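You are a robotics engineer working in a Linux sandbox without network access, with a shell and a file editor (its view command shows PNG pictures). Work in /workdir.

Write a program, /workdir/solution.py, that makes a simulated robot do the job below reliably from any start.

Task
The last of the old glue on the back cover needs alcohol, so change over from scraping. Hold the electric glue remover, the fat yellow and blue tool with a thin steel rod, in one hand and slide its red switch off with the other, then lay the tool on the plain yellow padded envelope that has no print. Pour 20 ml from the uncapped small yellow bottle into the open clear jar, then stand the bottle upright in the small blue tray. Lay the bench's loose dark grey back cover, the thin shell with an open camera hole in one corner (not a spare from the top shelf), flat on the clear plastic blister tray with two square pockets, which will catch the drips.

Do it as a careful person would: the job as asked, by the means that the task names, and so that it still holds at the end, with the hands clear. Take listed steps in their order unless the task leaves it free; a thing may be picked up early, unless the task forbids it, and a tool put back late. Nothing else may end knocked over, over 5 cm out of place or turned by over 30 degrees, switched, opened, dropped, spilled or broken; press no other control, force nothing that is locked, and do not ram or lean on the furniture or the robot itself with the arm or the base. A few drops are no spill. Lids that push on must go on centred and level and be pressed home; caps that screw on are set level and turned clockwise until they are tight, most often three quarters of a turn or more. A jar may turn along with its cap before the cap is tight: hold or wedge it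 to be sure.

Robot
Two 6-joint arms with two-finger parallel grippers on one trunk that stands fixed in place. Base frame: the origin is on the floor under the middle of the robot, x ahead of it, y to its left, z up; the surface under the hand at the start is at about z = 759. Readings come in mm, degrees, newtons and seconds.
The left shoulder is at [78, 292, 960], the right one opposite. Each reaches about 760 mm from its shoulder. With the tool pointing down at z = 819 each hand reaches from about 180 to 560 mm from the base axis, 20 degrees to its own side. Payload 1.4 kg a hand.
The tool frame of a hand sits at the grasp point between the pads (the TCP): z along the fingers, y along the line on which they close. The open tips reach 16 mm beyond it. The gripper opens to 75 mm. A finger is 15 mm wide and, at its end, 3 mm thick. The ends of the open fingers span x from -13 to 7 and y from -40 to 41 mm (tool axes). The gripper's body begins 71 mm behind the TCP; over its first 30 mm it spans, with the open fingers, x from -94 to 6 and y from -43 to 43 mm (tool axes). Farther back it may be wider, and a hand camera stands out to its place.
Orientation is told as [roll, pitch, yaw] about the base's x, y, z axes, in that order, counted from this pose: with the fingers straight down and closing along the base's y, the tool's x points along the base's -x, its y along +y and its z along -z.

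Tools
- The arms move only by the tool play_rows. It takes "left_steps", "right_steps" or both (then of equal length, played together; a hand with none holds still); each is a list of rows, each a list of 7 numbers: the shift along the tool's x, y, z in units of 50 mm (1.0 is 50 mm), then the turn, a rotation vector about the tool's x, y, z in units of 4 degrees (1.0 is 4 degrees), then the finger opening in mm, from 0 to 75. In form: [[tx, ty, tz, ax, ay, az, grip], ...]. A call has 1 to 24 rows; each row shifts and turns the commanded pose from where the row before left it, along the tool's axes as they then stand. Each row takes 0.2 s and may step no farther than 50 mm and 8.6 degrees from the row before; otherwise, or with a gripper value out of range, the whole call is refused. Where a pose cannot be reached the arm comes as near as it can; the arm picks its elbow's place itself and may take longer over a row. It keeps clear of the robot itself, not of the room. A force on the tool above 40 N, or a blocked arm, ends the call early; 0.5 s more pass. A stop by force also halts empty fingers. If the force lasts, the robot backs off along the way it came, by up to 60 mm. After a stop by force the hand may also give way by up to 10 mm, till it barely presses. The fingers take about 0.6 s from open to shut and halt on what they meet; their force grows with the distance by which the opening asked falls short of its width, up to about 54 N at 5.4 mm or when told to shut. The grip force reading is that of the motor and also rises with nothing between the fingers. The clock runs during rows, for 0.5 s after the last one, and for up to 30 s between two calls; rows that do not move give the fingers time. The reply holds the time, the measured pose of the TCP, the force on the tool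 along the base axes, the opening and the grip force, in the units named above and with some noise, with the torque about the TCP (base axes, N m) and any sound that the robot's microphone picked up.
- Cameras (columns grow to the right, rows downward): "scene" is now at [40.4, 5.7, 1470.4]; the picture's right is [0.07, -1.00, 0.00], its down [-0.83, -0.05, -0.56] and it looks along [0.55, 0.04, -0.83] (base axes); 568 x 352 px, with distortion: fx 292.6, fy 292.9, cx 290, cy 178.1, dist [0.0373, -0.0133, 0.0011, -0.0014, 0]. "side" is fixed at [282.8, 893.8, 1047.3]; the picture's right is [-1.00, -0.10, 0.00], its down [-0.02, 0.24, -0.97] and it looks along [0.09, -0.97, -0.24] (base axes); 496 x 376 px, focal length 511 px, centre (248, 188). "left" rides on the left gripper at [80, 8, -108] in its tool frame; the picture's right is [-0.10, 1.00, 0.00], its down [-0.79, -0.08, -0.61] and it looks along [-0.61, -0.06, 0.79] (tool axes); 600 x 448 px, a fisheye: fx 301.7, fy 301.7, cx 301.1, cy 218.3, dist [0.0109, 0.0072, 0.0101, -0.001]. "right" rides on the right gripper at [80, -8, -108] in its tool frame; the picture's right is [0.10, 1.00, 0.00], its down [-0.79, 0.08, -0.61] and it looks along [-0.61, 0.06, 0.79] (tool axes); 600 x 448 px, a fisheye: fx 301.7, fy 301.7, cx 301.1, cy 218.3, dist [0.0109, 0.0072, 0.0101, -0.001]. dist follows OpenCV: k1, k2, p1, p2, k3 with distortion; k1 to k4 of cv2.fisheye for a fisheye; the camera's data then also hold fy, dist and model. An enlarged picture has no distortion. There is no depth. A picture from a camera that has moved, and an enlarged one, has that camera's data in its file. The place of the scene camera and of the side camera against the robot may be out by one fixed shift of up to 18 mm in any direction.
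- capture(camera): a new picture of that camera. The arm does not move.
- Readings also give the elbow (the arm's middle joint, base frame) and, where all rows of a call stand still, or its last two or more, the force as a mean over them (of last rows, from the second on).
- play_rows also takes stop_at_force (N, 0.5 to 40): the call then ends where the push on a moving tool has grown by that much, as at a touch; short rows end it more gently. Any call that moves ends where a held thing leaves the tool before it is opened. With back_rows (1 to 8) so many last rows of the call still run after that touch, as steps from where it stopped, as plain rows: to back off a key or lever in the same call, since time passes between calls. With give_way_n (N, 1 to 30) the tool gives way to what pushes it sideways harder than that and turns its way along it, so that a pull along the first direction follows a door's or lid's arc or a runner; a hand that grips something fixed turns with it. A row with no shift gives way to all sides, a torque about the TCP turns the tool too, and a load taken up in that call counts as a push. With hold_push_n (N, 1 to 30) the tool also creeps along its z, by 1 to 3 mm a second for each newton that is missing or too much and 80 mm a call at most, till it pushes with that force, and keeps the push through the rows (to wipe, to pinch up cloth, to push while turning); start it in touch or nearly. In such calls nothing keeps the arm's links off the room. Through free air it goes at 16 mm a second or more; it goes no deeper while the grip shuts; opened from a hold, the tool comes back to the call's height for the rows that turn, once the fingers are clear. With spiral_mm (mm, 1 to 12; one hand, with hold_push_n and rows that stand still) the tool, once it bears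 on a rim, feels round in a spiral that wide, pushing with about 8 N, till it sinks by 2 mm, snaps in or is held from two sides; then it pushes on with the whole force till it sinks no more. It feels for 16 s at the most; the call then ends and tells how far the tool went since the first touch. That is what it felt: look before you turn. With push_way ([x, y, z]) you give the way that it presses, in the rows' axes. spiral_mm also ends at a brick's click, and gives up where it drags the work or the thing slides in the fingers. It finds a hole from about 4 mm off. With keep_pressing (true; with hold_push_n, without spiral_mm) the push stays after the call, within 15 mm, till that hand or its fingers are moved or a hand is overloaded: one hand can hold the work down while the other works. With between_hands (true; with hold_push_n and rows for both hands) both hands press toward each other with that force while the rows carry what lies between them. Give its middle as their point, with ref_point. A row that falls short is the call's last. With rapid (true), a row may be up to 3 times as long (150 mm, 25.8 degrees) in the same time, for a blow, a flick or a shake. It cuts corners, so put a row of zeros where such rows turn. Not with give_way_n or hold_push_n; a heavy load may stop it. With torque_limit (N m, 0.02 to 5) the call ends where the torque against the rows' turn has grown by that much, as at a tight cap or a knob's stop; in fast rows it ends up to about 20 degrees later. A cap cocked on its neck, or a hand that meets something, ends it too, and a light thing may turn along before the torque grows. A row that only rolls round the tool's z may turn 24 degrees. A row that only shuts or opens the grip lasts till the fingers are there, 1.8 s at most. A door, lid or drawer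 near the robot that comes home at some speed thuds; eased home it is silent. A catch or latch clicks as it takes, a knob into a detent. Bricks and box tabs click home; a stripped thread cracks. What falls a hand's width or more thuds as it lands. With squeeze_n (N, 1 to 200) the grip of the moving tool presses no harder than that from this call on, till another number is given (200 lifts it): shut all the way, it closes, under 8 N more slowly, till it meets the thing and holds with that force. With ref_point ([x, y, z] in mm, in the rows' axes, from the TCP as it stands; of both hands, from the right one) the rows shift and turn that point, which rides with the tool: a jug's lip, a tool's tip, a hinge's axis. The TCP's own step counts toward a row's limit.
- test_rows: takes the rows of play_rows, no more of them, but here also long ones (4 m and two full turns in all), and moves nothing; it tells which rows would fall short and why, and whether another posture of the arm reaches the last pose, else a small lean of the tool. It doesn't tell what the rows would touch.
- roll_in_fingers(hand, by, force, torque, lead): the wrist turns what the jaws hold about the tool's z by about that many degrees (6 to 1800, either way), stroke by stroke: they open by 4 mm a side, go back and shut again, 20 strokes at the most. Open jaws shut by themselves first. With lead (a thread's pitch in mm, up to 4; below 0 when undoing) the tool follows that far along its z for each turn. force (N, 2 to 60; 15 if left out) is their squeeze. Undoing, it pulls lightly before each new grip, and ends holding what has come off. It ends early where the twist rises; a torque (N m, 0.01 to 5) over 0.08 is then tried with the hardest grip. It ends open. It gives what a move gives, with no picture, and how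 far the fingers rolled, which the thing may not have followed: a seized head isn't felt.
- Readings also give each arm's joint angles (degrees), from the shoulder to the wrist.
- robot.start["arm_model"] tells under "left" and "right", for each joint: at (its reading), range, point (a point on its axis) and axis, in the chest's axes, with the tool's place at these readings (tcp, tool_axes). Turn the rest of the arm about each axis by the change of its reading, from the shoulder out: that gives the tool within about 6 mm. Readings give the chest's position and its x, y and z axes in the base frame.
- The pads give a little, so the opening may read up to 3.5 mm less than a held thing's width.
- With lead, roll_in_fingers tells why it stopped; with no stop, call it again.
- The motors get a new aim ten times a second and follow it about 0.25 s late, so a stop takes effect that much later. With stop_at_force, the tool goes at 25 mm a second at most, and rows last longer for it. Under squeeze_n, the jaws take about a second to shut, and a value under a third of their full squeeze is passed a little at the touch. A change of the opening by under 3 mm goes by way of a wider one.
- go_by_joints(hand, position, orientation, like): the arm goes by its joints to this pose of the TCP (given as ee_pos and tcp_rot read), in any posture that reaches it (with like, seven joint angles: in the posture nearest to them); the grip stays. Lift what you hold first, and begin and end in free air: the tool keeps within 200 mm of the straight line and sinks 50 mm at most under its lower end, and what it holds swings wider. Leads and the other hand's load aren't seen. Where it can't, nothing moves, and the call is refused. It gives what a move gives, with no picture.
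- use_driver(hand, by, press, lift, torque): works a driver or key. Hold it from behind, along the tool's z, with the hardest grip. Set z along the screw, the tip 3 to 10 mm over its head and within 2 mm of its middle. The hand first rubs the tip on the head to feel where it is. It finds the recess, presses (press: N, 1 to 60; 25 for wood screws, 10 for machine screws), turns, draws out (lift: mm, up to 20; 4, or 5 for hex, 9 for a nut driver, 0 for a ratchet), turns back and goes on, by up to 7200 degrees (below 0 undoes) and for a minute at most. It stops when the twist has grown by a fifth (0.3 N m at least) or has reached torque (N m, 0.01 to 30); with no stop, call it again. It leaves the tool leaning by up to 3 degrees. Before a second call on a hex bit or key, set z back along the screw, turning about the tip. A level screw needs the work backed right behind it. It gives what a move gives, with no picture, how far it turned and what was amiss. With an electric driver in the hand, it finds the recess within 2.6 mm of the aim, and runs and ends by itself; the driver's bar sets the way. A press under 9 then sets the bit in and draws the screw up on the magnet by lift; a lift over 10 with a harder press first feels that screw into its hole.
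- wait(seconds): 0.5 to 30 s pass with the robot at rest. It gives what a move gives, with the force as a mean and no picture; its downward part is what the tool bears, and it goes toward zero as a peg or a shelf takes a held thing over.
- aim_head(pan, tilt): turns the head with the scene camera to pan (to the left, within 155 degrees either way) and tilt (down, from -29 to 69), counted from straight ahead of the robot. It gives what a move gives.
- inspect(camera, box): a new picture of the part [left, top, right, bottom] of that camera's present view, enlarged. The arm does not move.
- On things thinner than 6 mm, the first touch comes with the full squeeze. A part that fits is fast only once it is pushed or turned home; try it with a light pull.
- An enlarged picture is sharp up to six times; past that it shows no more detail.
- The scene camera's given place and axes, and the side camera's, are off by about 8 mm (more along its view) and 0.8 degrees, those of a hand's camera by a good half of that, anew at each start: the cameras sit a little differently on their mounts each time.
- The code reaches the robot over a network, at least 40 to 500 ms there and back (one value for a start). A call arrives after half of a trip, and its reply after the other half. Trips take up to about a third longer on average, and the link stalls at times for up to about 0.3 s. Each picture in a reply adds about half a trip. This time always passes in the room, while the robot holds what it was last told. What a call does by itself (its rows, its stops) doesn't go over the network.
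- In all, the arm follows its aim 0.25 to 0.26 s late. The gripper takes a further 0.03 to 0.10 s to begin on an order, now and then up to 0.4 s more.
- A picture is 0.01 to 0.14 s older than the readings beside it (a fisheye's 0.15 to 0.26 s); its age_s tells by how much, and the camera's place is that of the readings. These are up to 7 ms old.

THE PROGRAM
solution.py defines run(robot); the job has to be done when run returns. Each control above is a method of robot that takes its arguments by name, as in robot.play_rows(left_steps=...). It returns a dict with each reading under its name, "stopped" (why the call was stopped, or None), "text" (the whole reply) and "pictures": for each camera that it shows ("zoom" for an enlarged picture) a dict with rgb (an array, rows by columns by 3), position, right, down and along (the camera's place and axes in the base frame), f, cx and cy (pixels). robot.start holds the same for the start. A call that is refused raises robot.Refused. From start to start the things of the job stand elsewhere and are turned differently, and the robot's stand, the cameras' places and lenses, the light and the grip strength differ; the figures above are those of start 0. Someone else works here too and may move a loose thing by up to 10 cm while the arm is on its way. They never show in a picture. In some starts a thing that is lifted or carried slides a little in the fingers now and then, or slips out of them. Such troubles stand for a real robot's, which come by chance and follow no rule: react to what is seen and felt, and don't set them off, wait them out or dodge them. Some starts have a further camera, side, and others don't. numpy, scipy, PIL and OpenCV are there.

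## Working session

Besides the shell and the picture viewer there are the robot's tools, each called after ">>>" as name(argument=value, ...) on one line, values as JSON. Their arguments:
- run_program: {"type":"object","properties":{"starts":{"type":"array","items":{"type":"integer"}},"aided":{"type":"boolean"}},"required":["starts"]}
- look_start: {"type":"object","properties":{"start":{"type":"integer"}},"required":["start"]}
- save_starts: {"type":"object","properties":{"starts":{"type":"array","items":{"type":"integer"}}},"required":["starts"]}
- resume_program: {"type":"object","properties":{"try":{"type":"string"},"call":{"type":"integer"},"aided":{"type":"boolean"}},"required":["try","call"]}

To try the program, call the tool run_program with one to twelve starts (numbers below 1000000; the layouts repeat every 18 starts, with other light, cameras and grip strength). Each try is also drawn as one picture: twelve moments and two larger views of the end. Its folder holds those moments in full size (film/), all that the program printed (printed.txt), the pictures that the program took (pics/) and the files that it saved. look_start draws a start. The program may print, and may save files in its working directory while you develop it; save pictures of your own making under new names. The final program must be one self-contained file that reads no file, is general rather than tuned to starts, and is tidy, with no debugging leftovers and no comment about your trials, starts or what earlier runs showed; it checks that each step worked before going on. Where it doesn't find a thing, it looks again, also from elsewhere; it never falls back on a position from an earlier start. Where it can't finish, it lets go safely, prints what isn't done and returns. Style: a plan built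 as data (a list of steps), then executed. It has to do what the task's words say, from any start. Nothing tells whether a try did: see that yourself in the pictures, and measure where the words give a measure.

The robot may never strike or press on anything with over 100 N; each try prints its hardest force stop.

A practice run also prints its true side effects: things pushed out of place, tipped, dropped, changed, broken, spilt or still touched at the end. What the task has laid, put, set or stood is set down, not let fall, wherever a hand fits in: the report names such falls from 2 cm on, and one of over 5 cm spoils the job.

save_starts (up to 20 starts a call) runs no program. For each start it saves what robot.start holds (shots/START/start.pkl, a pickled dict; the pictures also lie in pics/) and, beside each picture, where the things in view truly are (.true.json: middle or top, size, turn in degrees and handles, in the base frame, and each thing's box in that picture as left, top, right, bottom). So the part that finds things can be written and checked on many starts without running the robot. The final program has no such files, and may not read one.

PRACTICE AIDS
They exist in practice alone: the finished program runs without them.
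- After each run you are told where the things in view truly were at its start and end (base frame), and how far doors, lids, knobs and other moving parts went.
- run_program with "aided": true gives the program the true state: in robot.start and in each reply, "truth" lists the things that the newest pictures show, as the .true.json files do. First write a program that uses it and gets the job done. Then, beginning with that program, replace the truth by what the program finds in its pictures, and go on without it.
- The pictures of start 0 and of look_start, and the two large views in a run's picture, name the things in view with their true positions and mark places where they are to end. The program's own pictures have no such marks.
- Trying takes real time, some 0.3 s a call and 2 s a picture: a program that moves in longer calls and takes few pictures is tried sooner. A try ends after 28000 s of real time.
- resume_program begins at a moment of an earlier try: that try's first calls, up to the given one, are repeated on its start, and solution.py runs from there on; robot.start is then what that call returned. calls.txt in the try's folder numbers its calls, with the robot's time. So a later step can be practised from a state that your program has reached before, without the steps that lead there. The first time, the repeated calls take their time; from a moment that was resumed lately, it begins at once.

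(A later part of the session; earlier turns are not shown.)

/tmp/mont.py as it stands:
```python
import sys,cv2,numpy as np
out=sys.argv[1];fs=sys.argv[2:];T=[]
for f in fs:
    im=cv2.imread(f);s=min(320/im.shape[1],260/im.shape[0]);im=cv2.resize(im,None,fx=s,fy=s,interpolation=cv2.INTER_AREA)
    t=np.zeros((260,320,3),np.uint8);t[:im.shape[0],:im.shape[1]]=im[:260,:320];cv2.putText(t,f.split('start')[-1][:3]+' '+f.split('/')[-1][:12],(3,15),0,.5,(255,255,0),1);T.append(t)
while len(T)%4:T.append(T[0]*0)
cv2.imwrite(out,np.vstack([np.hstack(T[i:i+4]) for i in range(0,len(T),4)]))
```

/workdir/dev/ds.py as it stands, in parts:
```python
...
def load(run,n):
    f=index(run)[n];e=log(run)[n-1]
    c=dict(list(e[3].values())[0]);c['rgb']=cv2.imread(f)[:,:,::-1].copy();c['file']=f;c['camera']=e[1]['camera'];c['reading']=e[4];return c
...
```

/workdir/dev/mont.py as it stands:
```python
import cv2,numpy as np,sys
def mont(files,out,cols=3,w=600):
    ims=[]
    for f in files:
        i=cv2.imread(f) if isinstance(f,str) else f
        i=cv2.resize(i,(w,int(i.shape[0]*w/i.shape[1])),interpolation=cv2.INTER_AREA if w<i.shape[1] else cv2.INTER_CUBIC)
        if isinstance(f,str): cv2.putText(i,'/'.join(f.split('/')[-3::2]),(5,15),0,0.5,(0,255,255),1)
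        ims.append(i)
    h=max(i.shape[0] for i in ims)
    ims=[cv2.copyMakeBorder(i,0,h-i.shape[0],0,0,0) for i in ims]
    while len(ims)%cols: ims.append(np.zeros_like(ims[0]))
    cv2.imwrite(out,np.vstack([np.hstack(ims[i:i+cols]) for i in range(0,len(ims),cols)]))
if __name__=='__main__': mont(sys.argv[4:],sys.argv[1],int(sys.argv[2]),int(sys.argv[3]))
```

>>> run_program(starts=[138,139,140,141,142,143,144,145,146,147,148,149])

```text
start 138: the program ran to its end; ended at 432 s after 334 calls; force stops 0; side effects: none; picture: runs/048_start138/film.png
truly, at the start (base frame, mm): electric glue remover middle [633.0, 179.0, 772.0], turned -38.0 degrees; wide padded envelope middle [359.0, 306.0, 761.0], turned 158.0 degrees; yellow needle bottle middle [417.0, -98.0, 806.0], turned -81.0 degrees; alcohol jar middle [462.0, 87.0, 791.0], turned 127.0 degrees; screw tray middle [362.0, 70.0, 765.0], turned 125.0 degrees; phone back cover middle [336.0, -330.0, 760.0], turned 157.0 degrees; two-pocket blister tray middle [511.0, -265.0, 761.0], turned 176.0 degrees; charging cable middle [636.0, -352.0, 762.0]; replacement screen middle [708.0, -207.0, 761.0], turned -29.0 degrees; clamping rubber band middle [745.0, -295.0, 766.0]; rubber-banded phone middle [745.0, -295.0, 766.0], turned -24.0 degrees; charging plug middle [646.0, -49.0, 767.0], turned -9.0 degrees; charging board middle [702.0, -95.0, 761.0], turned -94.0 degrees; needle cap middle [550.0, 450.0, 783.0], turned -90.0 degrees; jar lid middle [550.0, 550.0, 765.0], turned -90.0 degrees; glue tube cap middle [780.0, -430.0, 773.0], turned -90.0 degrees
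truly, at the end (base frame, mm): electric glue remover middle [358.0, 305.0, 774.0], turned 68.0 degrees; wide padded envelope middle [359.0, 306.0, 760.0], turned 158.0 degrees; yellow needle bottle middle [362.0, 72.0, 809.0], turned 97.0 degrees; alcohol jar middle [462.0, 87.0, 791.0], turned 127.0 degrees; screw tray middle [362.0, 70.0, 765.0], turned 124.0 degrees; phone back cover middle [505.0, -259.0, 764.0], turned -4.0 degrees; two-pocket blister tray middle [508.0, -264.0, 761.0], turned 176.0 degrees; glue remover rod middle [387.0, 377.0, 775.0], turned to 545633.7 degrees (shut 0.0, open 360.0); needle cap middle [550.0, 450.0, 783.0], turned -90.0 degrees; jar lid middle [550.0, 550.0, 765.0], turned -90.0 degrees; charging cable middle [636.0, -352.0, 762.0]
truly, parts that move: glue remover switch slides from 0 (shut) to 6 (open) mm: 6 at the start, -0 to 6 on the way, 0 at the end; screwdriver swivel turns from 0 (shut) to 360 (open) degrees: 0 at the start, 0 to 0 on the way, 0 at the end; glue remover rod turns from 0 (shut) to 360 (open) degrees: 258352 at the start, 258352 to 545634 on the way, 545634 at the end; charging port slides from 0 (shut) to 0 (open) mm: -0 at the start, -0 to -0 on the way, -0 at the end; top pedestal drawer slides from 0 (shut) to 455 (open) mm: 0 at the start, 0 to 0 on the way, 0 at the end
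Done: 19.6 of 20 ml poured

start 139: the program ran to its end; ended at 441 s after 335 calls; force stops 0; side effects: none; picture: runs/048_start139/film.png
truly, at the start (base frame, mm): electric glue remover middle [583.0, 229.0, 772.0], turned -38.0 degrees; glue remover switch middle [582.0, 229.0, 787.0], slid to 6.0 (shut 0.0, open 6.0); wide padded envelope middle [318.0, 362.0, 761.0], turned 176.0 degrees; yellow needle bottle middle [400.0, -7.0, 806.0], turned 149.0 degrees; alcohol jar middle [477.0, 115.0, 791.0], turned 137.0 degrees; screw tray middle [271.0, 155.0, 765.0], turned -2.0 degrees; phone back cover middle [298.0, -119.0, 760.0], turned 103.0 degrees; two-pocket blister tray middle [470.0, -223.0, 761.0], turned -159.0 degrees; charging cable middle [587.0, -303.0, 763.0]; replacement screen middle [658.0, -157.0, 761.0], turned -29.0 degrees; clamping rubber band middle [695.0, -245.0, 766.0]; rubber-banded phone middle [695.0, -245.0, 766.0], turned -24.0 degrees; glue tube cap middle [730.0, -380.0, 773.0], turned -90.0 degrees; charging board middle [652.0, -45.0, 761.0], turned -94.0 degrees; charging plug middle [596.0, 1.0, 767.0], turned -9.0 degrees; glue tube middle [740.0, -117.0, 772.0], turned -66.0 degrees
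truly, at the end (base frame, mm): electric glue remover middle [319.0, 360.0, 774.0], turned 87.0 degrees; wide padded envelope middle [318.0, 362.0, 760.0], turned 176.0 degrees; yellow needle bottle middle [268.0, 156.0, 809.0], turned -34.0 degrees; alcohol jar middle [477.0, 115.0, 791.0], turned 137.0 degrees; screw tray middle [271.0, 155.0, 765.0], turned -2.0 degrees; phone back cover middle [467.0, -221.0, 767.0], turned 20.0 degrees; two-pocket blister tray middle [473.0, -221.0, 761.0], turned -159.0 degrees; glue remover rod middle [324.0, 437.0, 775.0], turned to 626157.6 degrees (shut 0.0, open 360.0); needle cap middle [500.0, 500.0, 783.0], turned -90.0 degrees; jar lid middle [500.0, 600.0, 765.0], turned -90.0 degrees; charging cable middle [587.0, -303.0, 763.0]
truly, parts that move: glue remover switch slides from 0 (shut) to 6 (open) mm: 6 at the start, -0 to 6 on the way, 0 at the end; screwdriver swivel turns from 0 (shut) to 360 (open) degrees: 0 at the start, 0 to 0 on the way, 0 at the end; glue remover rod turns from 0 (shut) to 360 (open) degrees: 256573 at the start, 256573 to 626158 on the way, 626158 at the end; charging port slides from 0 (shut) to 0 (open) mm: -0 at the start, -0 to -0 on the way, -0 at the end
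Done: 19.6 of 20 ml poured

start 140: the program ran to its end; ended at 372 s after 316 calls; force stops 0; side effects: none; picture: runs/048_start140/film.png
truly, at the start (base frame, mm): electric glue remover middle [633.0, 229.0, 772.0], turned -38.0 degrees; wide padded envelope middle [364.0, 382.0, 761.0], turned -28.0 degrees; yellow needle bottle middle [455.0, 105.0, 806.0], turned -163.0 degrees; alcohol jar middle [517.0, 227.0, 791.0], turned 53.0 degrees; screw tray middle [398.0, 26.0, 765.0], turned -15.0 degrees; phone back cover middle [350.0, -196.0, 760.0], turned -17.0 degrees; two-pocket blister tray middle [531.0, -205.0, 762.0], turned 65.0 degrees; charging cable middle [636.0, -300.0, 763.0]; replacement screen middle [708.0, -157.0, 761.0], turned -29.0 degrees; clamping rubber band middle [745.0, -245.0, 766.0]; rubber-banded phone middle [745.0, -245.0, 766.0], turned -24.0 degrees; glue tube cap middle [780.0, -380.0, 773.0], turned -90.0 degrees; charging plug middle [646.0, 1.0, 767.0], turned -9.0 degrees; glue tube middle [790.0, -117.0, 772.0], turned -66.0 degrees
truly, at the end (base frame, mm): electric glue remover middle [364.0, 379.0, 774.0], turned 62.0 degrees; wide padded envelope middle [364.0, 382.0, 760.0], turned -28.0 degrees; yellow needle bottle middle [398.0, 24.0, 809.0], turned 11.0 degrees; alcohol jar middle [517.0, 227.0, 791.0], turned 53.0 degrees; screw tray middle [398.0, 26.0, 765.0], turned -15.0 degrees; phone back cover middle [533.0, -205.0, 768.0], turned -120.0 degrees; two-pocket blister tray middle [533.0, -206.0, 762.0], turned 65.0 degrees; glue remover rod middle [400.0, 447.0, 775.0], turned to 523283.1 degrees (shut 0.0, open 360.0); needle cap middle [550.0, 500.0, 783.0], turned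 -90.0 degrees; jar lid middle [550.0, 600.0, 765.0], turned -90.0 degrees
truly, parts that move: glue remover switch slides from 0 (shut) to 6 (open) mm: 6 at the start, 0 to 6 on the way, 0 at the end; screwdriver swivel turns from 0 (shut) to 360 (open) degrees: 0 at the start, 0 to 0 on the way, 0 at the end; glue remover rod turns from 0 (shut) to 360 (open) degrees: 251612 at the start, 251612 to 523283 on the way, 523283 at the end; charging port slides from 0 (shut) to 0 (open) mm: -0 at the start, -0 to -0 on the way, -0 at the end; glue tube nozzle slides from 0 (shut) to 0 (open) mm: -0 at the start, -0 to -0 on the way, -0 at the end
Done: 19.6 of 20 ml poured

start 141: the program ran to its end; ended at 351 s after 333 calls; force stops 0; side effects: none; picture: runs/048_start141/film.png
truly, at the start (base frame, mm): electric glue remover middle [583.0, 178.0, 772.0], turned -38.0 degrees; wide padded envelope middle [402.0, 332.0, 761.0], turned 80.0 degrees; yellow needle bottle middle [412.0, -51.0, 806.0], turned 84.0 degrees; alcohol jar middle [381.0, 30.0, 791.0], turned -22.0 degrees; screw tray middle [333.0, -65.0, 765.0], turned 10.0 degrees; phone back cover middle [323.0, -265.0, 760.0], turned -31.0 degrees; two-pocket blister tray middle [470.0, -180.0, 761.0], turned -161.0 degrees; needle cap middle [500.0, 450.0, 783.0], turned -90.0 degrees; charging plug middle [596.0, -49.0, 767.0], turned -9.0 degrees; opened phone middle [611.0, 48.0, 766.0], turned -9.0 degrees; screwdriver swivel middle [642.0, 169.0, 768.0], turned to 0.0 degrees (shut 0.0, open 360.0); glue remover rod middle [644.0, 131.0, 773.0], turned to 42241.7 degrees (shut 0.0, open 360.0)
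truly, at the end (base frame, mm): electric glue remover middle [403.0, 334.0, 774.0], turned -10.0 degrees; glue remover switch middle [396.0, 335.0, 789.0], slid to 0.0 (shut 0.0, open 6.0); wide padded envelope middle [402.0, 332.0, 760.0], turned 80.0 degrees; yellow needle bottle middle [332.0, -64.0, 809.0], turned 78.0 degrees; alcohol jar middle [381.0, 30.0, 791.0], turned -22.0 degrees; screw tray middle [333.0, -65.0, 765.0], turned 10.0 degrees; phone back cover middle [475.0, -182.0, 767.0], turned 19.0 degrees; two-pocket blister tray middle [475.0, -180.0, 761.0], turned -161.0 degrees; needle cap middle [500.0, 450.0, 783.0], turned -90.0 degrees; jar lid middle [500.0, 550.0, 765.0], turned -90.0 degrees; glue remover rod middle [479.0, 321.0, 775.0], turned to 490740.3 degrees (shut 0.0, open 360.0); charging cable middle [586.0, -353.0, 763.0]
truly, parts that move: screwdriver swivel turns from 0 (shut) to 360 (open) degrees: 0 at the start, 0 to 0 on the way, 0 at the end; glue remover rod turns from 0 (shut) to 360 (open) degrees: 42241.7 at the start, 42241.7 to 490740 on the way, 490740 at the end; glue remover switch slides from 0 (shut) to 6 (open) mm: 6 at the start, -0 to 6 on the way, 0 at the end; charging port slides from 0 (shut) to 0 (open) mm: -0 at the start, -0 to -0 on the way, -0 at the end
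Done: 19.2 of 20 ml poured

start 142: the program ran to its end; ended at 513 s after 309 calls; force stops 0; side effects: none; picture: runs/048_start142/film.png
truly, at the start (base frame, mm): electric glue remover middle [583.0, 179.0, 772.0], turned -38.0 degrees; glue remover switch middle [582.0, 179.0, 787.0], slid to 6.0 (shut 0.0, open 6.0); wide padded envelope middle [448.0, 305.0, 761.0], turned 2.0 degrees; yellow needle bottle middle [440.0, -16.0, 806.0], turned 112.0 degrees; alcohol jar middle [408.0, 128.0, 791.0], turned -172.0 degrees; screw tray middle [273.0, -30.0, 765.0], turned -148.0 degrees; phone back cover middle [295.0, -181.0, 760.0], turned -19.0 degrees; two-pocket blister tray middle [435.0, -286.0, 761.0], turned -1.0 degrees; charging cable middle [585.0, -351.0, 762.0]; replacement screen middle [658.0, -207.0, 761.0], turned -29.0 degrees; clamping rubber band middle [695.0, -295.0, 766.0]; rubber-banded phone middle [695.0, -295.0, 766.0], turned -24.0 degrees; charging plug middle [596.0, -49.0, 767.0], turned -9.0 degrees; glue tube cap middle [730.0, -430.0, 773.0], turned -90.0 degrees; glue tube middle [740.0, -167.0, 772.0], turned -66.0 degrees; SIM tray middle [691.0, -66.0, 763.0], turned -103.0 degrees
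truly, at the end (base frame, mm): electric glue remover middle [448.0, 309.0, 774.0], turned -73.0 degrees; glue remover switch middle [446.0, 316.0, 789.0], slid to 0.0 (shut 0.0, open 6.0); wide padded envelope middle [448.0, 305.0, 760.0], turned 2.0 degrees; yellow needle bottle middle [271.0, -31.0, 809.0], turned -73.0 degrees; alcohol jar middle [408.0, 128.0, 791.0], turned -172.0 degrees; screw tray middle [273.0, -30.0, 765.0], turned -148.0 degrees; phone back cover middle [438.0, -287.0, 764.0], turned 178.0 degrees; two-pocket blister tray middle [443.0, -286.0, 761.0], turned -1.0 degrees; needle cap middle [500.0, 450.0, 783.0], turned -90.0 degrees; jar lid middle [500.0, 550.0, 765.0], turned -90.0 degrees; glue remover rod middle [471.0, 235.0, 775.0], turned to 684250.9 degrees (shut 0.0, open 360.0); charging cable middle [585.0, -351.0, 762.0]
truly, parts that move: glue remover switch slides from 0 (shut) to 6 (open) mm: 6 at the start, 0 to 6 on the way, 0 at the end; screwdriver swivel turns from 0 (shut) to 360 (open) degrees: 0 at the start, 0 to 0 on the way, 0 at the end; glue remover rod turns from 0 (shut) to 360 (open) degrees: 296582 at the start, 296582 to 684251 on the way, 684251 at the end; charging port slides from 0 (shut) to 0 (open) mm: -0 at the start, -0 to -0 on the way, -0 at the end
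Done: 20.0 of 20 ml poured

start 143: the program ran to its end; ended at 486 s after 344 calls; force stops 0; side effects: none; picture: runs/048_start143/film.png
truly, at the start (base frame, mm): electric glue remover middle [583.0, 179.0, 772.0], turned -38.0 degrees; wide padded envelope middle [393.0, 240.0, 761.0], turned 178.0 degrees; yellow needle bottle middle [394.0, -47.0, 806.0], turned 77.0 degrees; alcohol jar middle [410.0, 73.0, 791.0], turned -19.0 degrees; screw tray middle [266.0, -105.0, 765.0], turned -82.0 degrees; phone back cover middle [301.0, -302.0, 760.0], turned 2.0 degrees; two-pocket blister tray middle [453.0, -198.0, 761.0], turned -177.0 degrees; charging cable middle [585.0, -351.0, 762.0]; replacement screen middle [658.0, -207.0, 761.0], turned -29.0 degrees; clamping rubber band middle [695.0, -295.0, 766.0]; rubber-banded phone middle [695.0, -295.0, 766.0], turned -24.0 degrees; charging plug middle [596.0, -49.0, 767.0], turned -9.0 degrees; charging board middle [652.0, -95.0, 761.0], turned -94.0 degrees; needle cap middle [500.0, 450.0, 783.0], turned -90.0 degrees; glue tube cap middle [730.0, -430.0, 773.0], turned -90.0 degrees; jar lid middle [500.0, 550.0, 765.0], turned -90.0 degrees
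truly, at the end (base frame, mm): electric glue remover middle [392.0, 246.0, 774.0], turned -92.0 degrees; glue remover switch middle [392.0, 253.0, 789.0], slid to 0.0 (shut 0.0, open 6.0); wide padded envelope middle [393.0, 240.0, 760.0], turned 178.0 degrees; yellow needle bottle middle [264.0, -105.0, 809.0], turned -100.0 degrees; alcohol jar middle [396.0, 61.0, 791.0], turned -14.0 degrees; screw tray middle [266.0, -105.0, 765.0], turned -82.0 degrees; phone back cover middle [461.0, -205.0, 764.0], turned 4.0 degrees; two-pocket blister tray middle [460.0, -199.0, 761.0], turned -178.0 degrees; needle cap middle [500.0, 450.0, 783.0], turned -90.0 degrees; jar lid middle [500.0, 550.0, 765.0], turned -90.0 degrees; glue remover rod middle [389.0, 169.0, 775.0], turned to 626942.8 degrees (shut 0.0, open 360.0); charging cable middle [586.0, -351.0, 762.0]
truly, parts that move: glue remover switch slides from 0 (shut) to 6 (open) mm: 6 at the start, -0 to 6 on the way, 0 at the end; screwdriver swivel turns from 0 (shut) to 360 (open) degrees: 0 at the start, 0 to 0 on the way, 0 at the end; glue remover rod turns from 0 (shut) to 360 (open) degrees: 278734 at the start, 278734 to 626943 on the way, 626943 at the end; charging port slides from 0 (shut) to 0 (open) mm: -0 at the start, -0 to -0 on the way, -0 at the end
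Done: 20.5 of 20 ml poured

start 144: the program ran to its end; ended at 377 s after 308 calls; force stops 0; side effects: none; picture: runs/048_start144/film.png
truly, at the start (base frame, mm): electric glue remover middle [583.0, 179.0, 772.0], turned -38.0 degrees; wide padded envelope middle [284.0, 321.0, 761.0], turned -171.0 degrees; yellow needle bottle middle [477.0, 3.0, 806.0], turned 17.0 degrees; alcohol jar middle [481.0, 126.0, 791.0], turned -105.0 degrees; screw tray middle [357.0, 145.0, 765.0], turned 178.0 degrees; phone back cover middle [304.0, -244.0, 760.0], turned 8.0 degrees; two-pocket blister tray middle [483.0, -223.0, 762.0], turned -61.0 degrees; charging cable middle [585.0, -346.0, 763.0]; replacement screen middle [658.0, -207.0, 761.0], turned -29.0 degrees; clamping rubber band middle [695.0, -295.0, 766.0]; rubber-banded phone middle [695.0, -295.0, 766.0], turned -24.0 degrees; charging plug middle [596.0, -49.0, 767.0], turned -9.0 degrees; glue tube cap middle [730.0, -430.0, 773.0], turned -90.0 degrees; glue tube middle [740.0, -167.0, 772.0], turned -66.0 degrees; SIM tray middle [691.0, -66.0, 763.0], turned -103.0 degrees; green screwdriver middle [773.0, -192.0, 766.0], turned 99.0 degrees
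truly, at the end (base frame, mm): electric glue remover middle [281.0, 324.0, 774.0], turned -66.0 degrees; wide padded envelope middle [284.0, 321.0, 760.0], turned -171.0 degrees; yellow needle bottle middle [358.0, 146.0, 809.0], turned 52.0 degrees; alcohol jar middle [481.0, 126.0, 791.0], turned -105.0 degrees; screw tray middle [357.0, 145.0, 765.0], turned 178.0 degrees; phone back cover middle [477.0, -220.0, 768.0], turned 120.0 degrees; two-pocket blister tray middle [484.0, -225.0, 762.0], turned -60.0 degrees; glue remover rod middle [313.0, 253.0, 775.0], turned to 557247.7 degrees (shut 0.0, open 360.0); needle cap middle [500.0, 450.0, 783.0], turned -90.0 degrees; jar lid middle [500.0, 550.0, 765.0], turned -90.0 degrees; charging cable middle [585.0, -346.0, 763.0]
truly, parts that move: glue remover switch slides from 0 (shut) to 6 (open) mm: 6 at the start, -0 to 6 on the way, 0 at the end; screwdriver swivel turns from 0 (shut) to 360 (open) degrees: 0 at the start, 0 to 0 on the way, 0 at the end; glue remover rod turns from 0 (shut) to 360 (open) degrees: 248593 at the start, 248593 to 557248 on the way, 557248 at the end; charging port slides from 0 (shut) to 0 (open) mm: -0 at the start, -0 to -0 on the way, -0 at the end
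Done: 19.5 of 20 ml poured

start 145: the program ran to its end; ended at 361 s after 321 calls; force stops 0; side effects: none; picture: runs/048_start145/film.png
truly, at the start (base frame, mm): electric glue remover middle [583.0, 179.0, 772.0], turned -38.0 degrees; wide padded envelope middle [316.0, 384.0, 761.0], turned -53.0 degrees; yellow needle bottle middle [440.0, -11.0, 806.0], turned -85.0 degrees; alcohol jar middle [401.0, 152.0, 791.0], turned 131.0 degrees; screw tray middle [329.0, -92.0, 765.0], turned 154.0 degrees; phone back cover middle [406.0, -294.0, 760.0], turned -77.0 degrees; two-pocket blister tray middle [476.0, -149.0, 762.0], turned 100.0 degrees; charging cable middle [585.0, -351.0, 763.0]; replacement screen middle [658.0, -207.0, 761.0], turned -29.0 degrees; clamping rubber band middle [695.0, -295.0, 766.0]; rubber-banded phone middle [695.0, -295.0, 766.0], turned -24.0 degrees; charging plug middle [596.0, -49.0, 767.0], turned -9.0 degrees; charging board middle [652.0, -95.0, 761.0], turned -94.0 degrees; needle cap middle [500.0, 450.0, 783.0], turned -90.0 degrees; glue tube cap middle [730.0, -430.0, 773.0], turned -90.0 degrees; jar lid middle [500.0, 550.0, 765.0], turned -90.0 degrees
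truly, at the end (base frame, mm): electric glue remover middle [314.0, 378.0, 774.0], turned 52.0 degrees; wide padded envelope middle [318.0, 385.0, 760.0], turned -53.0 degrees; yellow needle bottle middle [324.0, -93.0, 809.0], turned 86.0 degrees; alcohol jar middle [401.0, 152.0, 791.0], turned 131.0 degrees; screw tray middle [329.0, -92.0, 765.0], turned 154.0 degrees; phone back cover middle [482.0, -152.0, 767.0], turned -71.0 degrees; two-pocket blister tray middle [475.0, -147.0, 762.0], turned 100.0 degrees; glue remover rod middle [362.0, 438.0, 774.0], turned to 532583.4 degrees (shut 0.0, open 360.0); needle cap middle [500.0, 450.0, 783.0], turned -90.0 degrees; jar lid middle [500.0, 550.0, 765.0], turned -90.0 degrees; charging cable middle [585.0, -351.0, 763.0]
truly, parts that move: glue remover switch slides from 0 (shut) to 6 (open) mm: 6 at the start, 0 to 6 on the way, 0 at the end; screwdriver swivel turns from 0 (shut) to 360 (open) degrees: 0 at the start, 0 to 0 on the way, 0 at the end; glue remover rod turns from 0 (shut) to 360 (open) degrees: 242716 at the start, 242716 to 532583 on the way, 532583 at the end; charging port slides from 0 (shut) to 0 (open) mm: -0.1 at the start, -0.1 to -0.1 on the way, -0.1 at the end; glue tube nozzle slides from 0 (shut) to 0 (open) mm: -0 at the start, -0 to -0 on the way, -0 at the end
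Done: 18.9 of 20 ml poured

start 146: the program ran to its end; ended at 430 s after 320 calls; force stops 0; side effects: none; picture: runs/048_start146/film.png
truly, at the start (base frame, mm): electric glue remover middle [583.0, 179.0, 772.0], turned -38.0 degrees; glue remover switch middle [582.0, 179.0, 787.0], slid to 6.0 (shut 0.0, open 6.0); wide padded envelope middle [360.0, 312.0, 761.0], turned -32.0 degrees; yellow needle bottle middle [357.0, -78.0, 806.0], turned -57.0 degrees; alcohol jar middle [413.0, 49.0, 791.0], turned -117.0 degrees; screw tray middle [277.0, 31.0, 765.0], turned 13.0 degrees; phone back cover middle [305.0, -244.0, 760.0], turned -28.0 degrees; two-pocket blister tray middle [451.0, -220.0, 761.0], turned 178.0 degrees; needle cap middle [500.0, 450.0, 783.0], turned -90.0 degrees; charging cable middle [585.0, -351.0, 762.0]; jar lid middle [500.0, 550.0, 765.0], turned -90.0 degrees; screwdriver swivel middle [642.0, 169.0, 768.0], turned to 0.0 degrees (shut 0.0, open 360.0); replacement screen middle [658.0, -207.0, 761.0], turned -29.0 degrees; glue remover rod middle [644.0, 131.0, 773.0], turned to 41972.1 degrees (shut 0.0, open 360.0); clamping rubber band middle [695.0, -295.0, 766.0]; rubber-banded phone middle [695.0, -295.0, 766.0], turned -24.0 degrees
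truly, at the end (base frame, mm): electric glue remover middle [362.0, 311.0, 774.0], turned 59.0 degrees; wide padded envelope middle [361.0, 312.0, 760.0], turned -32.0 degrees; yellow needle bottle middle [274.0, 30.0, 809.0], turned 165.0 degrees; alcohol jar middle [413.0, 49.0, 791.0], turned -117.0 degrees; screw tray middle [277.0, 31.0, 765.0], turned 13.0 degrees; phone back cover middle [451.0, -223.0, 764.0], turned -1.0 degrees; two-pocket blister tray middle [449.0, -221.0, 761.0], turned 179.0 degrees; glue remover rod middle [401.0, 377.0, 775.0], turned to 565756.2 degrees (shut 0.0, open 360.0); needle cap middle [500.0, 450.0, 783.0], turned -90.0 degrees; jar lid middle [500.0, 550.0, 765.0], turned -90.0 degrees; charging cable middle [585.0, -351.0, 762.0]
truly, parts that move: glue remover switch slides from 0 (shut) to 6 (open) mm: 6 at the start, 0 to 6 on the way, 0 at the end; screwdriver swivel turns from 0 (shut) to 360 (open) degrees: 0 at the start, 0 to 0 on the way, 0 at the end; glue remover rod turns from 0 (shut) to 360 (open) degrees: 41972.1 at the start, 41972.1 to 565756 on the way, 565756 at the end; charging port slides from 0 (shut) to 0 (open) mm: -0 at the start, -0 to -0 on the way, -0 at the end
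Done: 19.2 of 20 ml poured

start 147: the program ran to its end; ended at 400 s after 342 calls; force stops 0; side effects: none; picture: runs/048_start147/film.png
truly, at the start (base frame, mm): electric glue remover middle [583.0, 179.0, 772.0], turned -38.0 degrees; glue remover switch middle [582.0, 179.0, 787.0], slid to 6.0 (shut 0.0, open 6.0); wide padded envelope middle [347.0, 313.0, 761.0], turned 78.0 degrees; yellow needle bottle middle [428.0, -133.0, 806.0], turned 128.0 degrees; alcohol jar middle [360.0, 147.0, 791.0], turned 82.0 degrees; screw tray middle [389.0, 3.0, 765.0], turned -169.0 degrees; phone back cover middle [303.0, -103.0, 760.0], turned 72.0 degrees; two-pocket blister tray middle [478.0, -288.0, 761.0], turned -91.0 degrees; charging cable middle [586.0, -347.0, 763.0]; replacement screen middle [658.0, -207.0, 761.0], turned -29.0 degrees; clamping rubber band middle [695.0, -295.0, 766.0]; rubber-banded phone middle [695.0, -295.0, 766.0], turned -24.0 degrees; charging plug middle [596.0, -49.0, 767.0], turned -9.0 degrees; charging board middle [652.0, -95.0, 761.0], turned -94.0 degrees; glue tube cap middle [730.0, -430.0, 773.0], turned -90.0 degrees; glue tube middle [740.0, -167.0, 772.0], turned -66.0 degrees
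truly, at the end (base frame, mm): electric glue remover middle [340.0, 318.0, 774.0], turned -27.0 degrees; glue remover switch middle [334.0, 321.0, 789.0], slid to 0.0 (shut 0.0, open 6.0); wide padded envelope middle [347.0, 313.0, 760.0], turned 78.0 degrees; yellow needle bottle middle [388.0, 5.0, 809.0], turned -41.0 degrees; alcohol jar middle [360.0, 147.0, 791.0], turned 82.0 degrees; screw tray middle [389.0, 3.0, 765.0], turned -169.0 degrees; phone back cover middle [475.0, -286.0, 767.0], turned 90.0 degrees; two-pocket blister tray middle [477.0, -291.0, 761.0], turned -91.0 degrees; needle cap middle [500.0, 450.0, 783.0], turned -90.0 degrees; glue remover rod middle [409.0, 282.0, 775.0], turned to 543972.6 degrees (shut 0.0, open 360.0); jar lid middle [500.0, 550.0, 765.0], turned -90.0 degrees; charging cable middle [586.0, -348.0, 763.0]
truly, parts that move: glue remover switch slides from 0 (shut) to 6 (open) mm: 6 at the start, -0 to 6 on the way, 0 at the end; screwdriver swivel turns from 0 (shut) to 360 (open) degrees: 0 at the start, 0 to 0 on the way, 0 at the end; glue remover rod turns from 0 (shut) to 360 (open) degrees: 248054 at the start, 248054 to 543973 on the way, 543973 at the end; charging port slides from 0 (shut) to 0 (open) mm: -0 at the start, -0 to -0 on the way, -0 at the end
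Done: 19.5 of 20 ml poured

start 148: the program ran to its end; ended at 427 s after 321 calls; force stops 0; side effects: none; picture: runs/048_start148/film.png
truly, at the start (base frame, mm): electric glue remover middle [633.0, 179.0, 772.0], turned -38.0 degrees; wide padded envelope middle [422.0, 328.0, 761.0], turned 32.0 degrees; yellow needle bottle middle [393.0, -68.0, 806.0], turned -110.0 degrees; alcohol jar middle [468.0, -18.0, 791.0], turned -171.0 degrees; screw tray middle [378.0, 109.0, 765.0], turned 53.0 degrees; phone back cover middle [323.0, -272.0, 760.0], turned 14.0 degrees; two-pocket blister tray middle [510.0, -218.0, 761.0], turned 37.0 degrees; charging cable middle [636.0, -351.0, 763.0]; replacement screen middle [708.0, -207.0, 761.0], turned -29.0 degrees; clamping rubber band middle [745.0, -295.0, 766.0]; rubber-banded phone middle [745.0, -295.0, 766.0], turned -24.0 degrees; charging plug middle [646.0, -49.0, 767.0], turned -9.0 degrees; needle cap middle [550.0, 450.0, 783.0], turned -90.0 degrees; jar lid middle [550.0, 550.0, 765.0], turned -90.0 degrees; glue tube cap middle [780.0, -430.0, 773.0], turned -90.0 degrees; glue tube middle [790.0, -167.0, 772.0], turned -66.0 degrees
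truly, at the end (base frame, mm): electric glue remover middle [420.0, 332.0, 774.0], turned -58.0 degrees; wide padded envelope middle [422.0, 328.0, 760.0], turned 32.0 degrees; yellow needle bottle middle [375.0, 108.0, 809.0], turned 89.0 degrees; alcohol jar middle [468.0, -18.0, 791.0], turned -171.0 degrees; screw tray middle [378.0, 109.0, 765.0], turned 53.0 degrees; phone back cover middle [510.0, -219.0, 767.0], turned -138.0 degrees; two-pocket blister tray middle [517.0, -212.0, 761.0], turned 40.0 degrees; glue remover rod middle [461.0, 266.0, 775.0], turned to 573078.2 degrees (shut 0.0, open 360.0); needle cap middle [550.0, 450.0, 783.0], turned -90.0 degrees; jar lid middle [550.0, 550.0, 765.0], turned -90.0 degrees
truly, parts that move: glue remover switch slides from 0 (shut) to 6 (open) mm: 6 at the start, -0 to 6 on the way, 0 at the end; screwdriver swivel turns from 0 (shut) to 360 (open) degrees: 0 at the start, 0 to 0 on the way, 0 at the end; glue remover rod turns from 0 (shut) to 360 (open) degrees: 258838 at the start, 258838 to 573078 on the way, 573078 at the end; charging port slides from 0 (shut) to 0 (open) mm: -0 at the start, -0 to -0 on the way, -0 at the end
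Done: 19.0 of 20 ml poured

start 149: the program ran to its end; ended at 371 s after 320 calls; force stops 0; side effects: none; picture: runs/048_start149/film.png
truly, at the start (base frame, mm): electric glue remover middle [533.0, 179.0, 772.0], turned -38.0 degrees; glue remover switch middle [532.0, 179.0, 787.0], slid to 6.0 (shut 0.0, open 6.0); wide padded envelope middle [410.0, 338.0, 761.0], turned -59.0 degrees; yellow needle bottle middle [325.0, -120.0, 806.0], turned -22.0 degrees; alcohol jar middle [389.0, -3.0, 791.0], turned 6.0 degrees; screw tray middle [281.0, 7.0, 765.0], turned 104.0 degrees; phone back cover middle [256.0, -235.0, 760.0], turned 169.0 degrees; two-pocket blister tray middle [400.0, -277.0, 761.0], turned 168.0 degrees; charging cable middle [535.0, -351.0, 762.0]; replacement screen middle [608.0, -207.0, 761.0], turned -29.0 degrees; clamping rubber band middle [645.0, -295.0, 766.0]; rubber-banded phone middle [645.0, -295.0, 766.0], turned -24.0 degrees; charging board middle [602.0, -95.0, 761.0], turned -94.0 degrees; charging plug middle [546.0, -49.0, 767.0], turned -9.0 degrees; glue tube cap middle [680.0, -430.0, 773.0], turned -90.0 degrees; needle cap middle [450.0, 450.0, 783.0], turned -90.0 degrees
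truly, at the end (base frame, mm): electric glue remover middle [409.0, 335.0, 774.0], turned 31.0 degrees; wide padded envelope middle [410.0, 338.0, 760.0], turned -59.0 degrees; yellow needle bottle middle [280.0, 2.0, 809.0], turned -157.0 degrees; alcohol jar middle [389.0, -3.0, 791.0], turned 6.0 degrees; screw tray middle [281.0, 7.0, 765.0], turned 104.0 degrees; phone back cover middle [404.0, -283.0, 764.0], turned 168.0 degrees; two-pocket blister tray middle [406.0, -280.0, 761.0], turned 169.0 degrees; needle cap middle [450.0, 450.0, 783.0], turned -90.0 degrees; jar lid middle [450.0, 550.0, 765.0], turned -90.0 degrees; glue remover rod middle [475.0, 375.0, 775.0], turned to 501591.9 degrees (shut 0.0, open 360.0); charging cable middle [536.0, -352.0, 762.0]; solder reel middle [622.0, 600.0, 771.0], turned -90.0 degrees
truly, parts that move: glue remover switch slides from 0 (shut) to 6 (open) mm: 6 at the start, -0 to 6 on the way, 0 at the end; screwdriver swivel turns from 0 (shut) to 360 (open) degrees: 0 at the start, 0 to 0 on the way, 0 at the end; glue remover rod turns from 0 (shut) to 360 (open) degrees: 251720 at the start, 251720 to 501592 on the way, 501592 at the end; charging port slides from 0 (shut) to 0 (open) mm: 0 at the start, 0 to 0 on the way, 0 at the end
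Done: 19.0 of 20 ml poured
```

View /workdir/runs/048_start143/film.png

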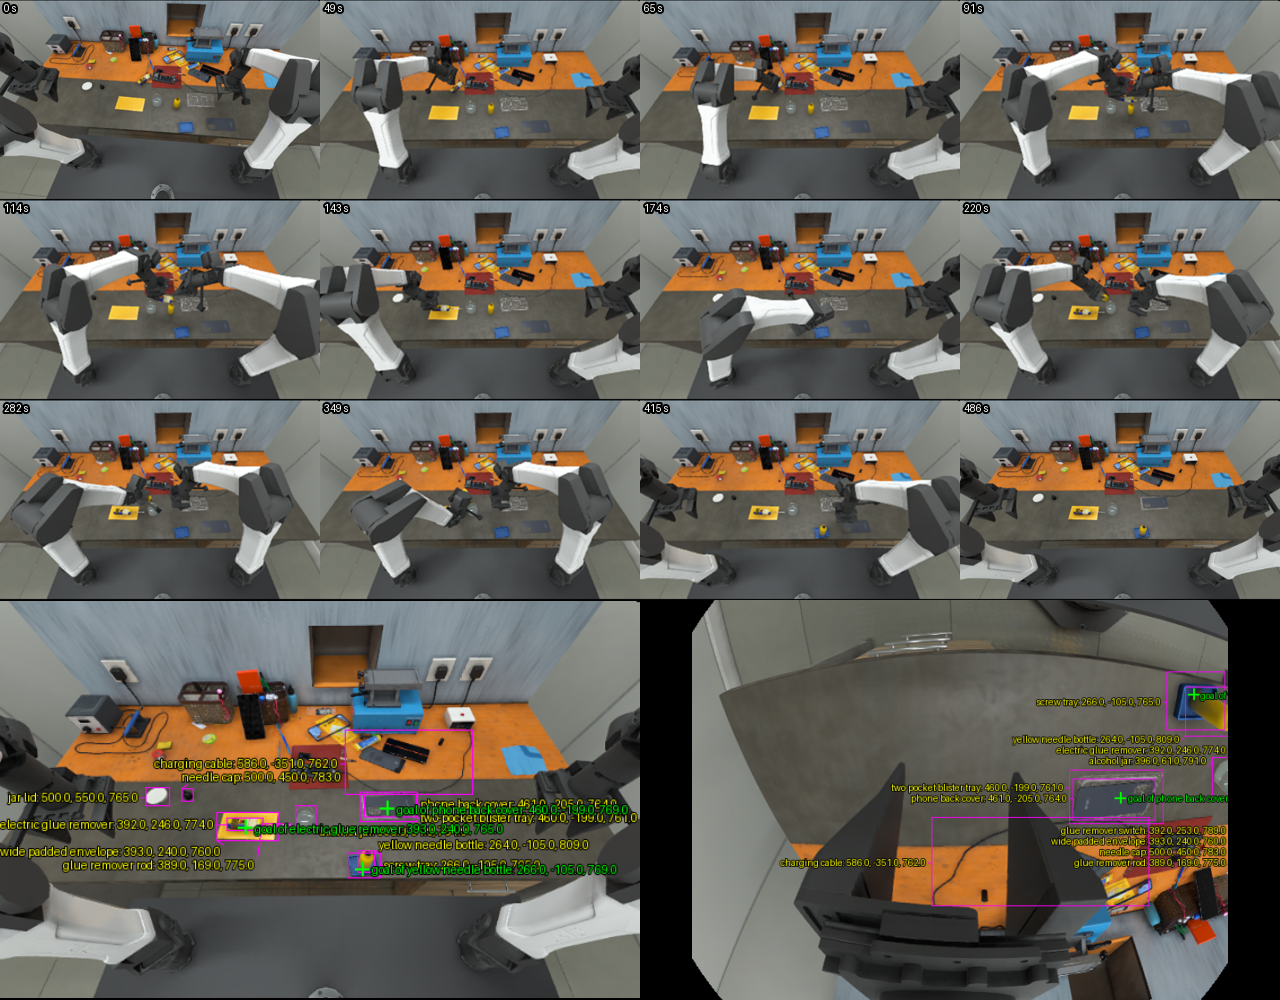

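```bash
cd /workdir/runs/048_start143; ls film | tr '\n' ' '; ls pics/*.png | sed 's/pics.//;s/_zoom.png//' | tr '\n' ' '; echo; for s in 17 35 53 71 89 107; do for f in ../*_start$s/log.txt; do [ -f $f ] && echo $f $(grep "see jar" $f | grep -v watch | awk '{$2="";$3="";print}' | sed 's/tilt.*//' | sed -n '1p;2p;3p;4p;$p' | tr -s ' ' | tr '\n' '|'); done; done | tail -6 | cut -c1-260
```

```text
00_0s.png 01_49s.png 02_65s.png 03_91s.png 04_114s.png 05_143s.png 06_174s.png 07_220s.png 08_282s.png 09_349s.png 10_415s.png 11_486s.png 000_left.png 000_right.png 000_scene.png 000_side.png 003 004 007_scene.png 008 009 010 011 012 013 014 017 021 024 036 038 042 048 052 072 075 081 084 089 091 094 095 097 098 116 122 123 126 127 129 130 133 137 147 149 153 154 159 160 161 162 163 166 167 168 169 174 175 176 181 182 183 184 185 186 190 191 192 194 195 196 200 201 202 205 206 207 209 210 211 213 214 215 217 218 219 221 222 223 226 227 228 230 231 232 234 235 236 238 239 240 242 243 244 247 248 249 252 253 254 256 258 260 262 264 266 269 271 273 275 277 279 281 283 285 287 290 293 297 298 301 302 304 305 318 323 324 327 331 334 345 347 350 352 353 355 356 375 380 381 
../014_start35/log.txt 13 survey 0.92 [435.2 80.8 753.7] |82 spot 0.04 [470.3 129.7 759.5] |109 spot 0.99 [423.2 69.2 760.8] |131 spot 0.83 [379.5 75.6 736.5] |240 spot 0.29 [470.8 93.9 747. ] |
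../017_start53/log.txt 13 survey 0.95 [411.6 51.8 754.6] |72 spot 0.15 [469.3 4.5 758.4] |98 spot 0.92 [425.3 68.3 760.6] |120 spot 0.79 [382. 76.5 740.6] |190 spot 0.95 [413.9 83.6 749.9] |
../027_start71/log.txt 13 survey 0.91 [426.9 77.2 758.6] |73 spot 0.04 [470.6 124. 759.3] |102 spot 0.98 [423.7 69.3 760.9] |124 spot 0.82 [380.9 77.9 741.4] |230 spot 0.17 [344.3 90. 751. ] |
../028_start89/log.txt 13 survey 0.96 [407.8 72.9 750.1] |74 spot 0.16 [399.4 72.1 759.3] |101 spot 0.92 [425.8 67.5 762.5] |119 spot 0.78 [383.1 75.2 738.3] |228 spot 0.18 [379.2 105.5 749.6] |
../036_start107/log.txt 13 survey 0.93 [421.1 72.3 749.8] |68 spot 0.06 [469.1 79.9 758.1] |96 spot 0.94 [423. 72.2 761.4] |114 spot 0.82 [382.9 85.5 745.8] |194 spot 0.94 [417.5 84.2 745.8] |
```

```bash
cd /workdir; python /tmp/mont.py /tmp/m.png runs/048_start143/pics/{123,127,130,153,160,194,221,252,277,293,297,302}_zoom.png; python - <<'E'
import json
for n in (159,160,194,221,252,277,293):
    j=json.load(open('/workdir/runs/048_start143/pics/%d_zoom.json'%n));print(n,{k:j[k] for k in j if k in('position','along','f')})
E
```

```text
159 {'position': [353.1, -212.2, 920.9], 'along': [0.0868, 0.8783, -0.4701], 'f': 717.8}
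160 {'position': [353.2, -212.3, 920.4], 'along': [0.0865, 0.8781, -0.4705], 'f': 2098.4}
194 {'position': [422.6, -206.3, 942.8], 'along': [-0.2288, 0.8482, -0.4776], 'f': 1896.9}
221 {'position': [422.1, -206.3, 942.1], 'along': [-0.2313, 0.8474, -0.4779], 'f': 1915.8}
252 {'position': [422.3, -206.0, 941.7], 'along': [-0.2322, 0.8472, -0.4778], 'f': 1894.2}
277 {'position': [422.3, -205.8, 941.3], 'along': [-0.2331, 0.847, -0.4777], 'f': 1894.2}
293 {'position': [422.2, -206.0, 940.9], 'along': [-0.2342, 0.8468, -0.4777], 'f': 1894.2}
```

View /tmp/m.png

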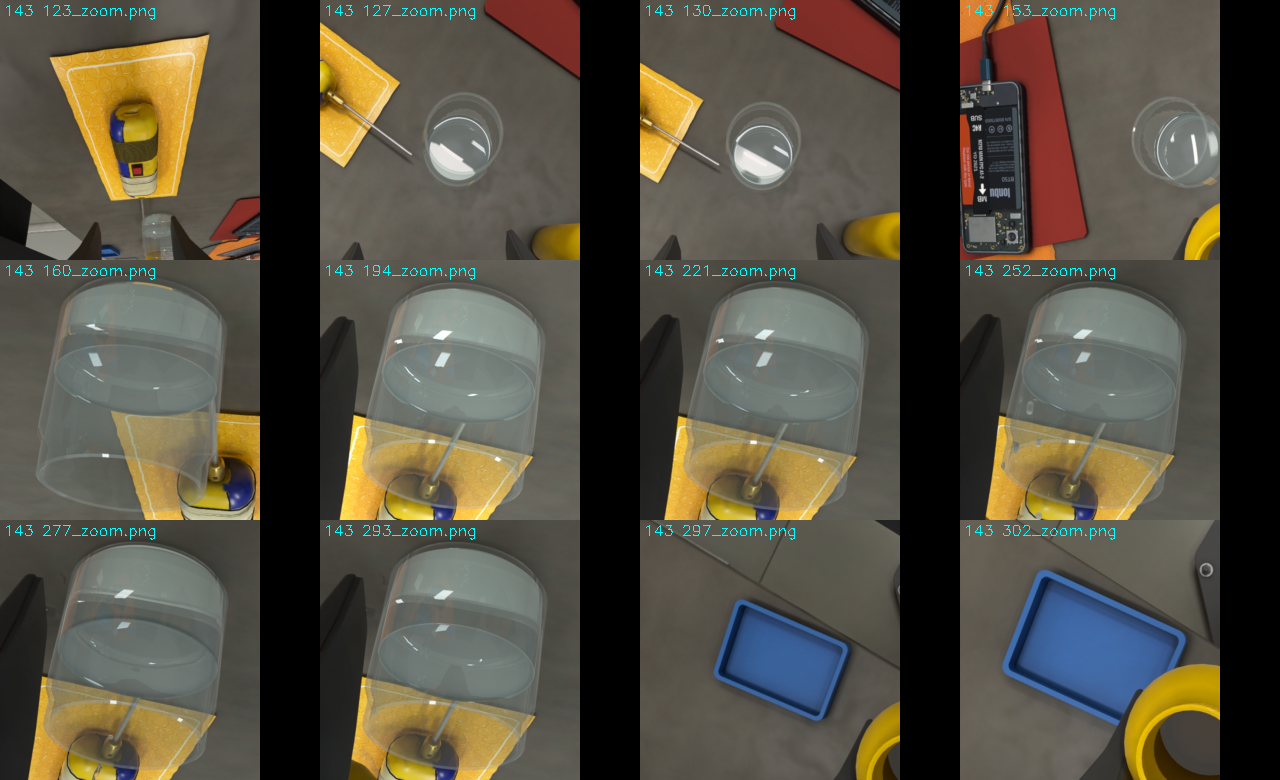

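```bash
cd /workdir; cmp solution.py dev/final_v24.py && echo same; wc -l solution.py; ls runs | tail -14; ls runs/048_start143/pics | head -100 | tr '\n' ' '; cat /tmp/mont.py
```

```text
same
1339 solution.py
047_start42
047_start97
048_start138
048_start139
048_start140
048_start141
048_start142
048_start143
048_start144
048_start145
048_start146
048_start147
048_start148
048_start149
000_left.json 000_left.png 000_right.json 000_right.png 000_scene.json 000_scene.png 000_side.json 000_side.png 003_zoom.json 003_zoom.png 004_zoom.json 004_zoom.png 007_scene.json 007_scene.png 008_zoom.json 008_zoom.png 009_zoom.json 009_zoom.png 010_zoom.json 010_zoom.png 011_zoom.json 011_zoom.png 012_zoom.json 012_zoom.png 013_zoom.json 013_zoom.png 014_zoom.json 014_zoom.png 017_zoom.json 017_zoom.png 021_zoom.json 021_zoom.png 024_zoom.json 024_zoom.png 036_zoom.json 036_zoom.png 038_zoom.json 038_zoom.png 042_zoom.json 042_zoom.png 048_zoom.json 048_zoom.png 052_zoom.json 052_zoom.png 072_zoom.json 072_zoom.png 075_zoom.json 075_zoom.png 081_zoom.json 081_zoom.png 084_zoom.json 084_zoom.png 089_zoom.json 089_zoom.png 091_zoom.json 091_zoom.png 094_zoom.json 094_zoom.png 095_zoom.json 095_zoom.png 097_zoom.json 097_zoom.png 098_zoom.json 098_zoom.png 116_zoom.json 116_zoom.png 122_zoom.json 122_zoom.png 123_zoom.json 123_zoom.png 126_zoom.json 126_zoom.png 127_zoom.json 127_zoom.png 129_zoom.json 129_zoom.png 130_zoom.json 130_zoom.png 133_zoom.json 133_zoom.png 137_zoom.json 137_zoom.png 147_zoom.json 147_zoom.png 149_zoom.json 149_zoom.png 153_zoom.json 153_zoom.png 154_zoom.json 154_zoom.png 159_zoom.json 159_zoom.png 160_zoom.json 160_zoom.png 161_zoom.json 161_zoom.png 162_zoom.json 162_zoom.png 163_zoom.json 163_zoom.png import sys,cv2,numpy as np
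out=sys.argv[1];fs=sys.argv[2:];T=[]
for f in fs:
    im=cv2.imread(f);s=min(320/im.shape[1],260/im.shape[0]);im=cv2.resize(im,None,fx=s,fy=s,interpolation=cv2.INTER_AREA)
    t=np.zeros((260,320,3),np.uint8);t[:im.shape[0],:im.shape[1]]=im[:260,:320];cv2.putText(t,f.split('start')[-1][:3]+' '+f.split('/')[-1][:12],(3,15),0,.5,(255,255,0),1);T.append(t)
while len(T)%4:T.append(T[0]*0)
cv2.imwrite(out,np.vstack([np.hstack(T[i:i+4]) for i in range(0,len(T),4)]))
```

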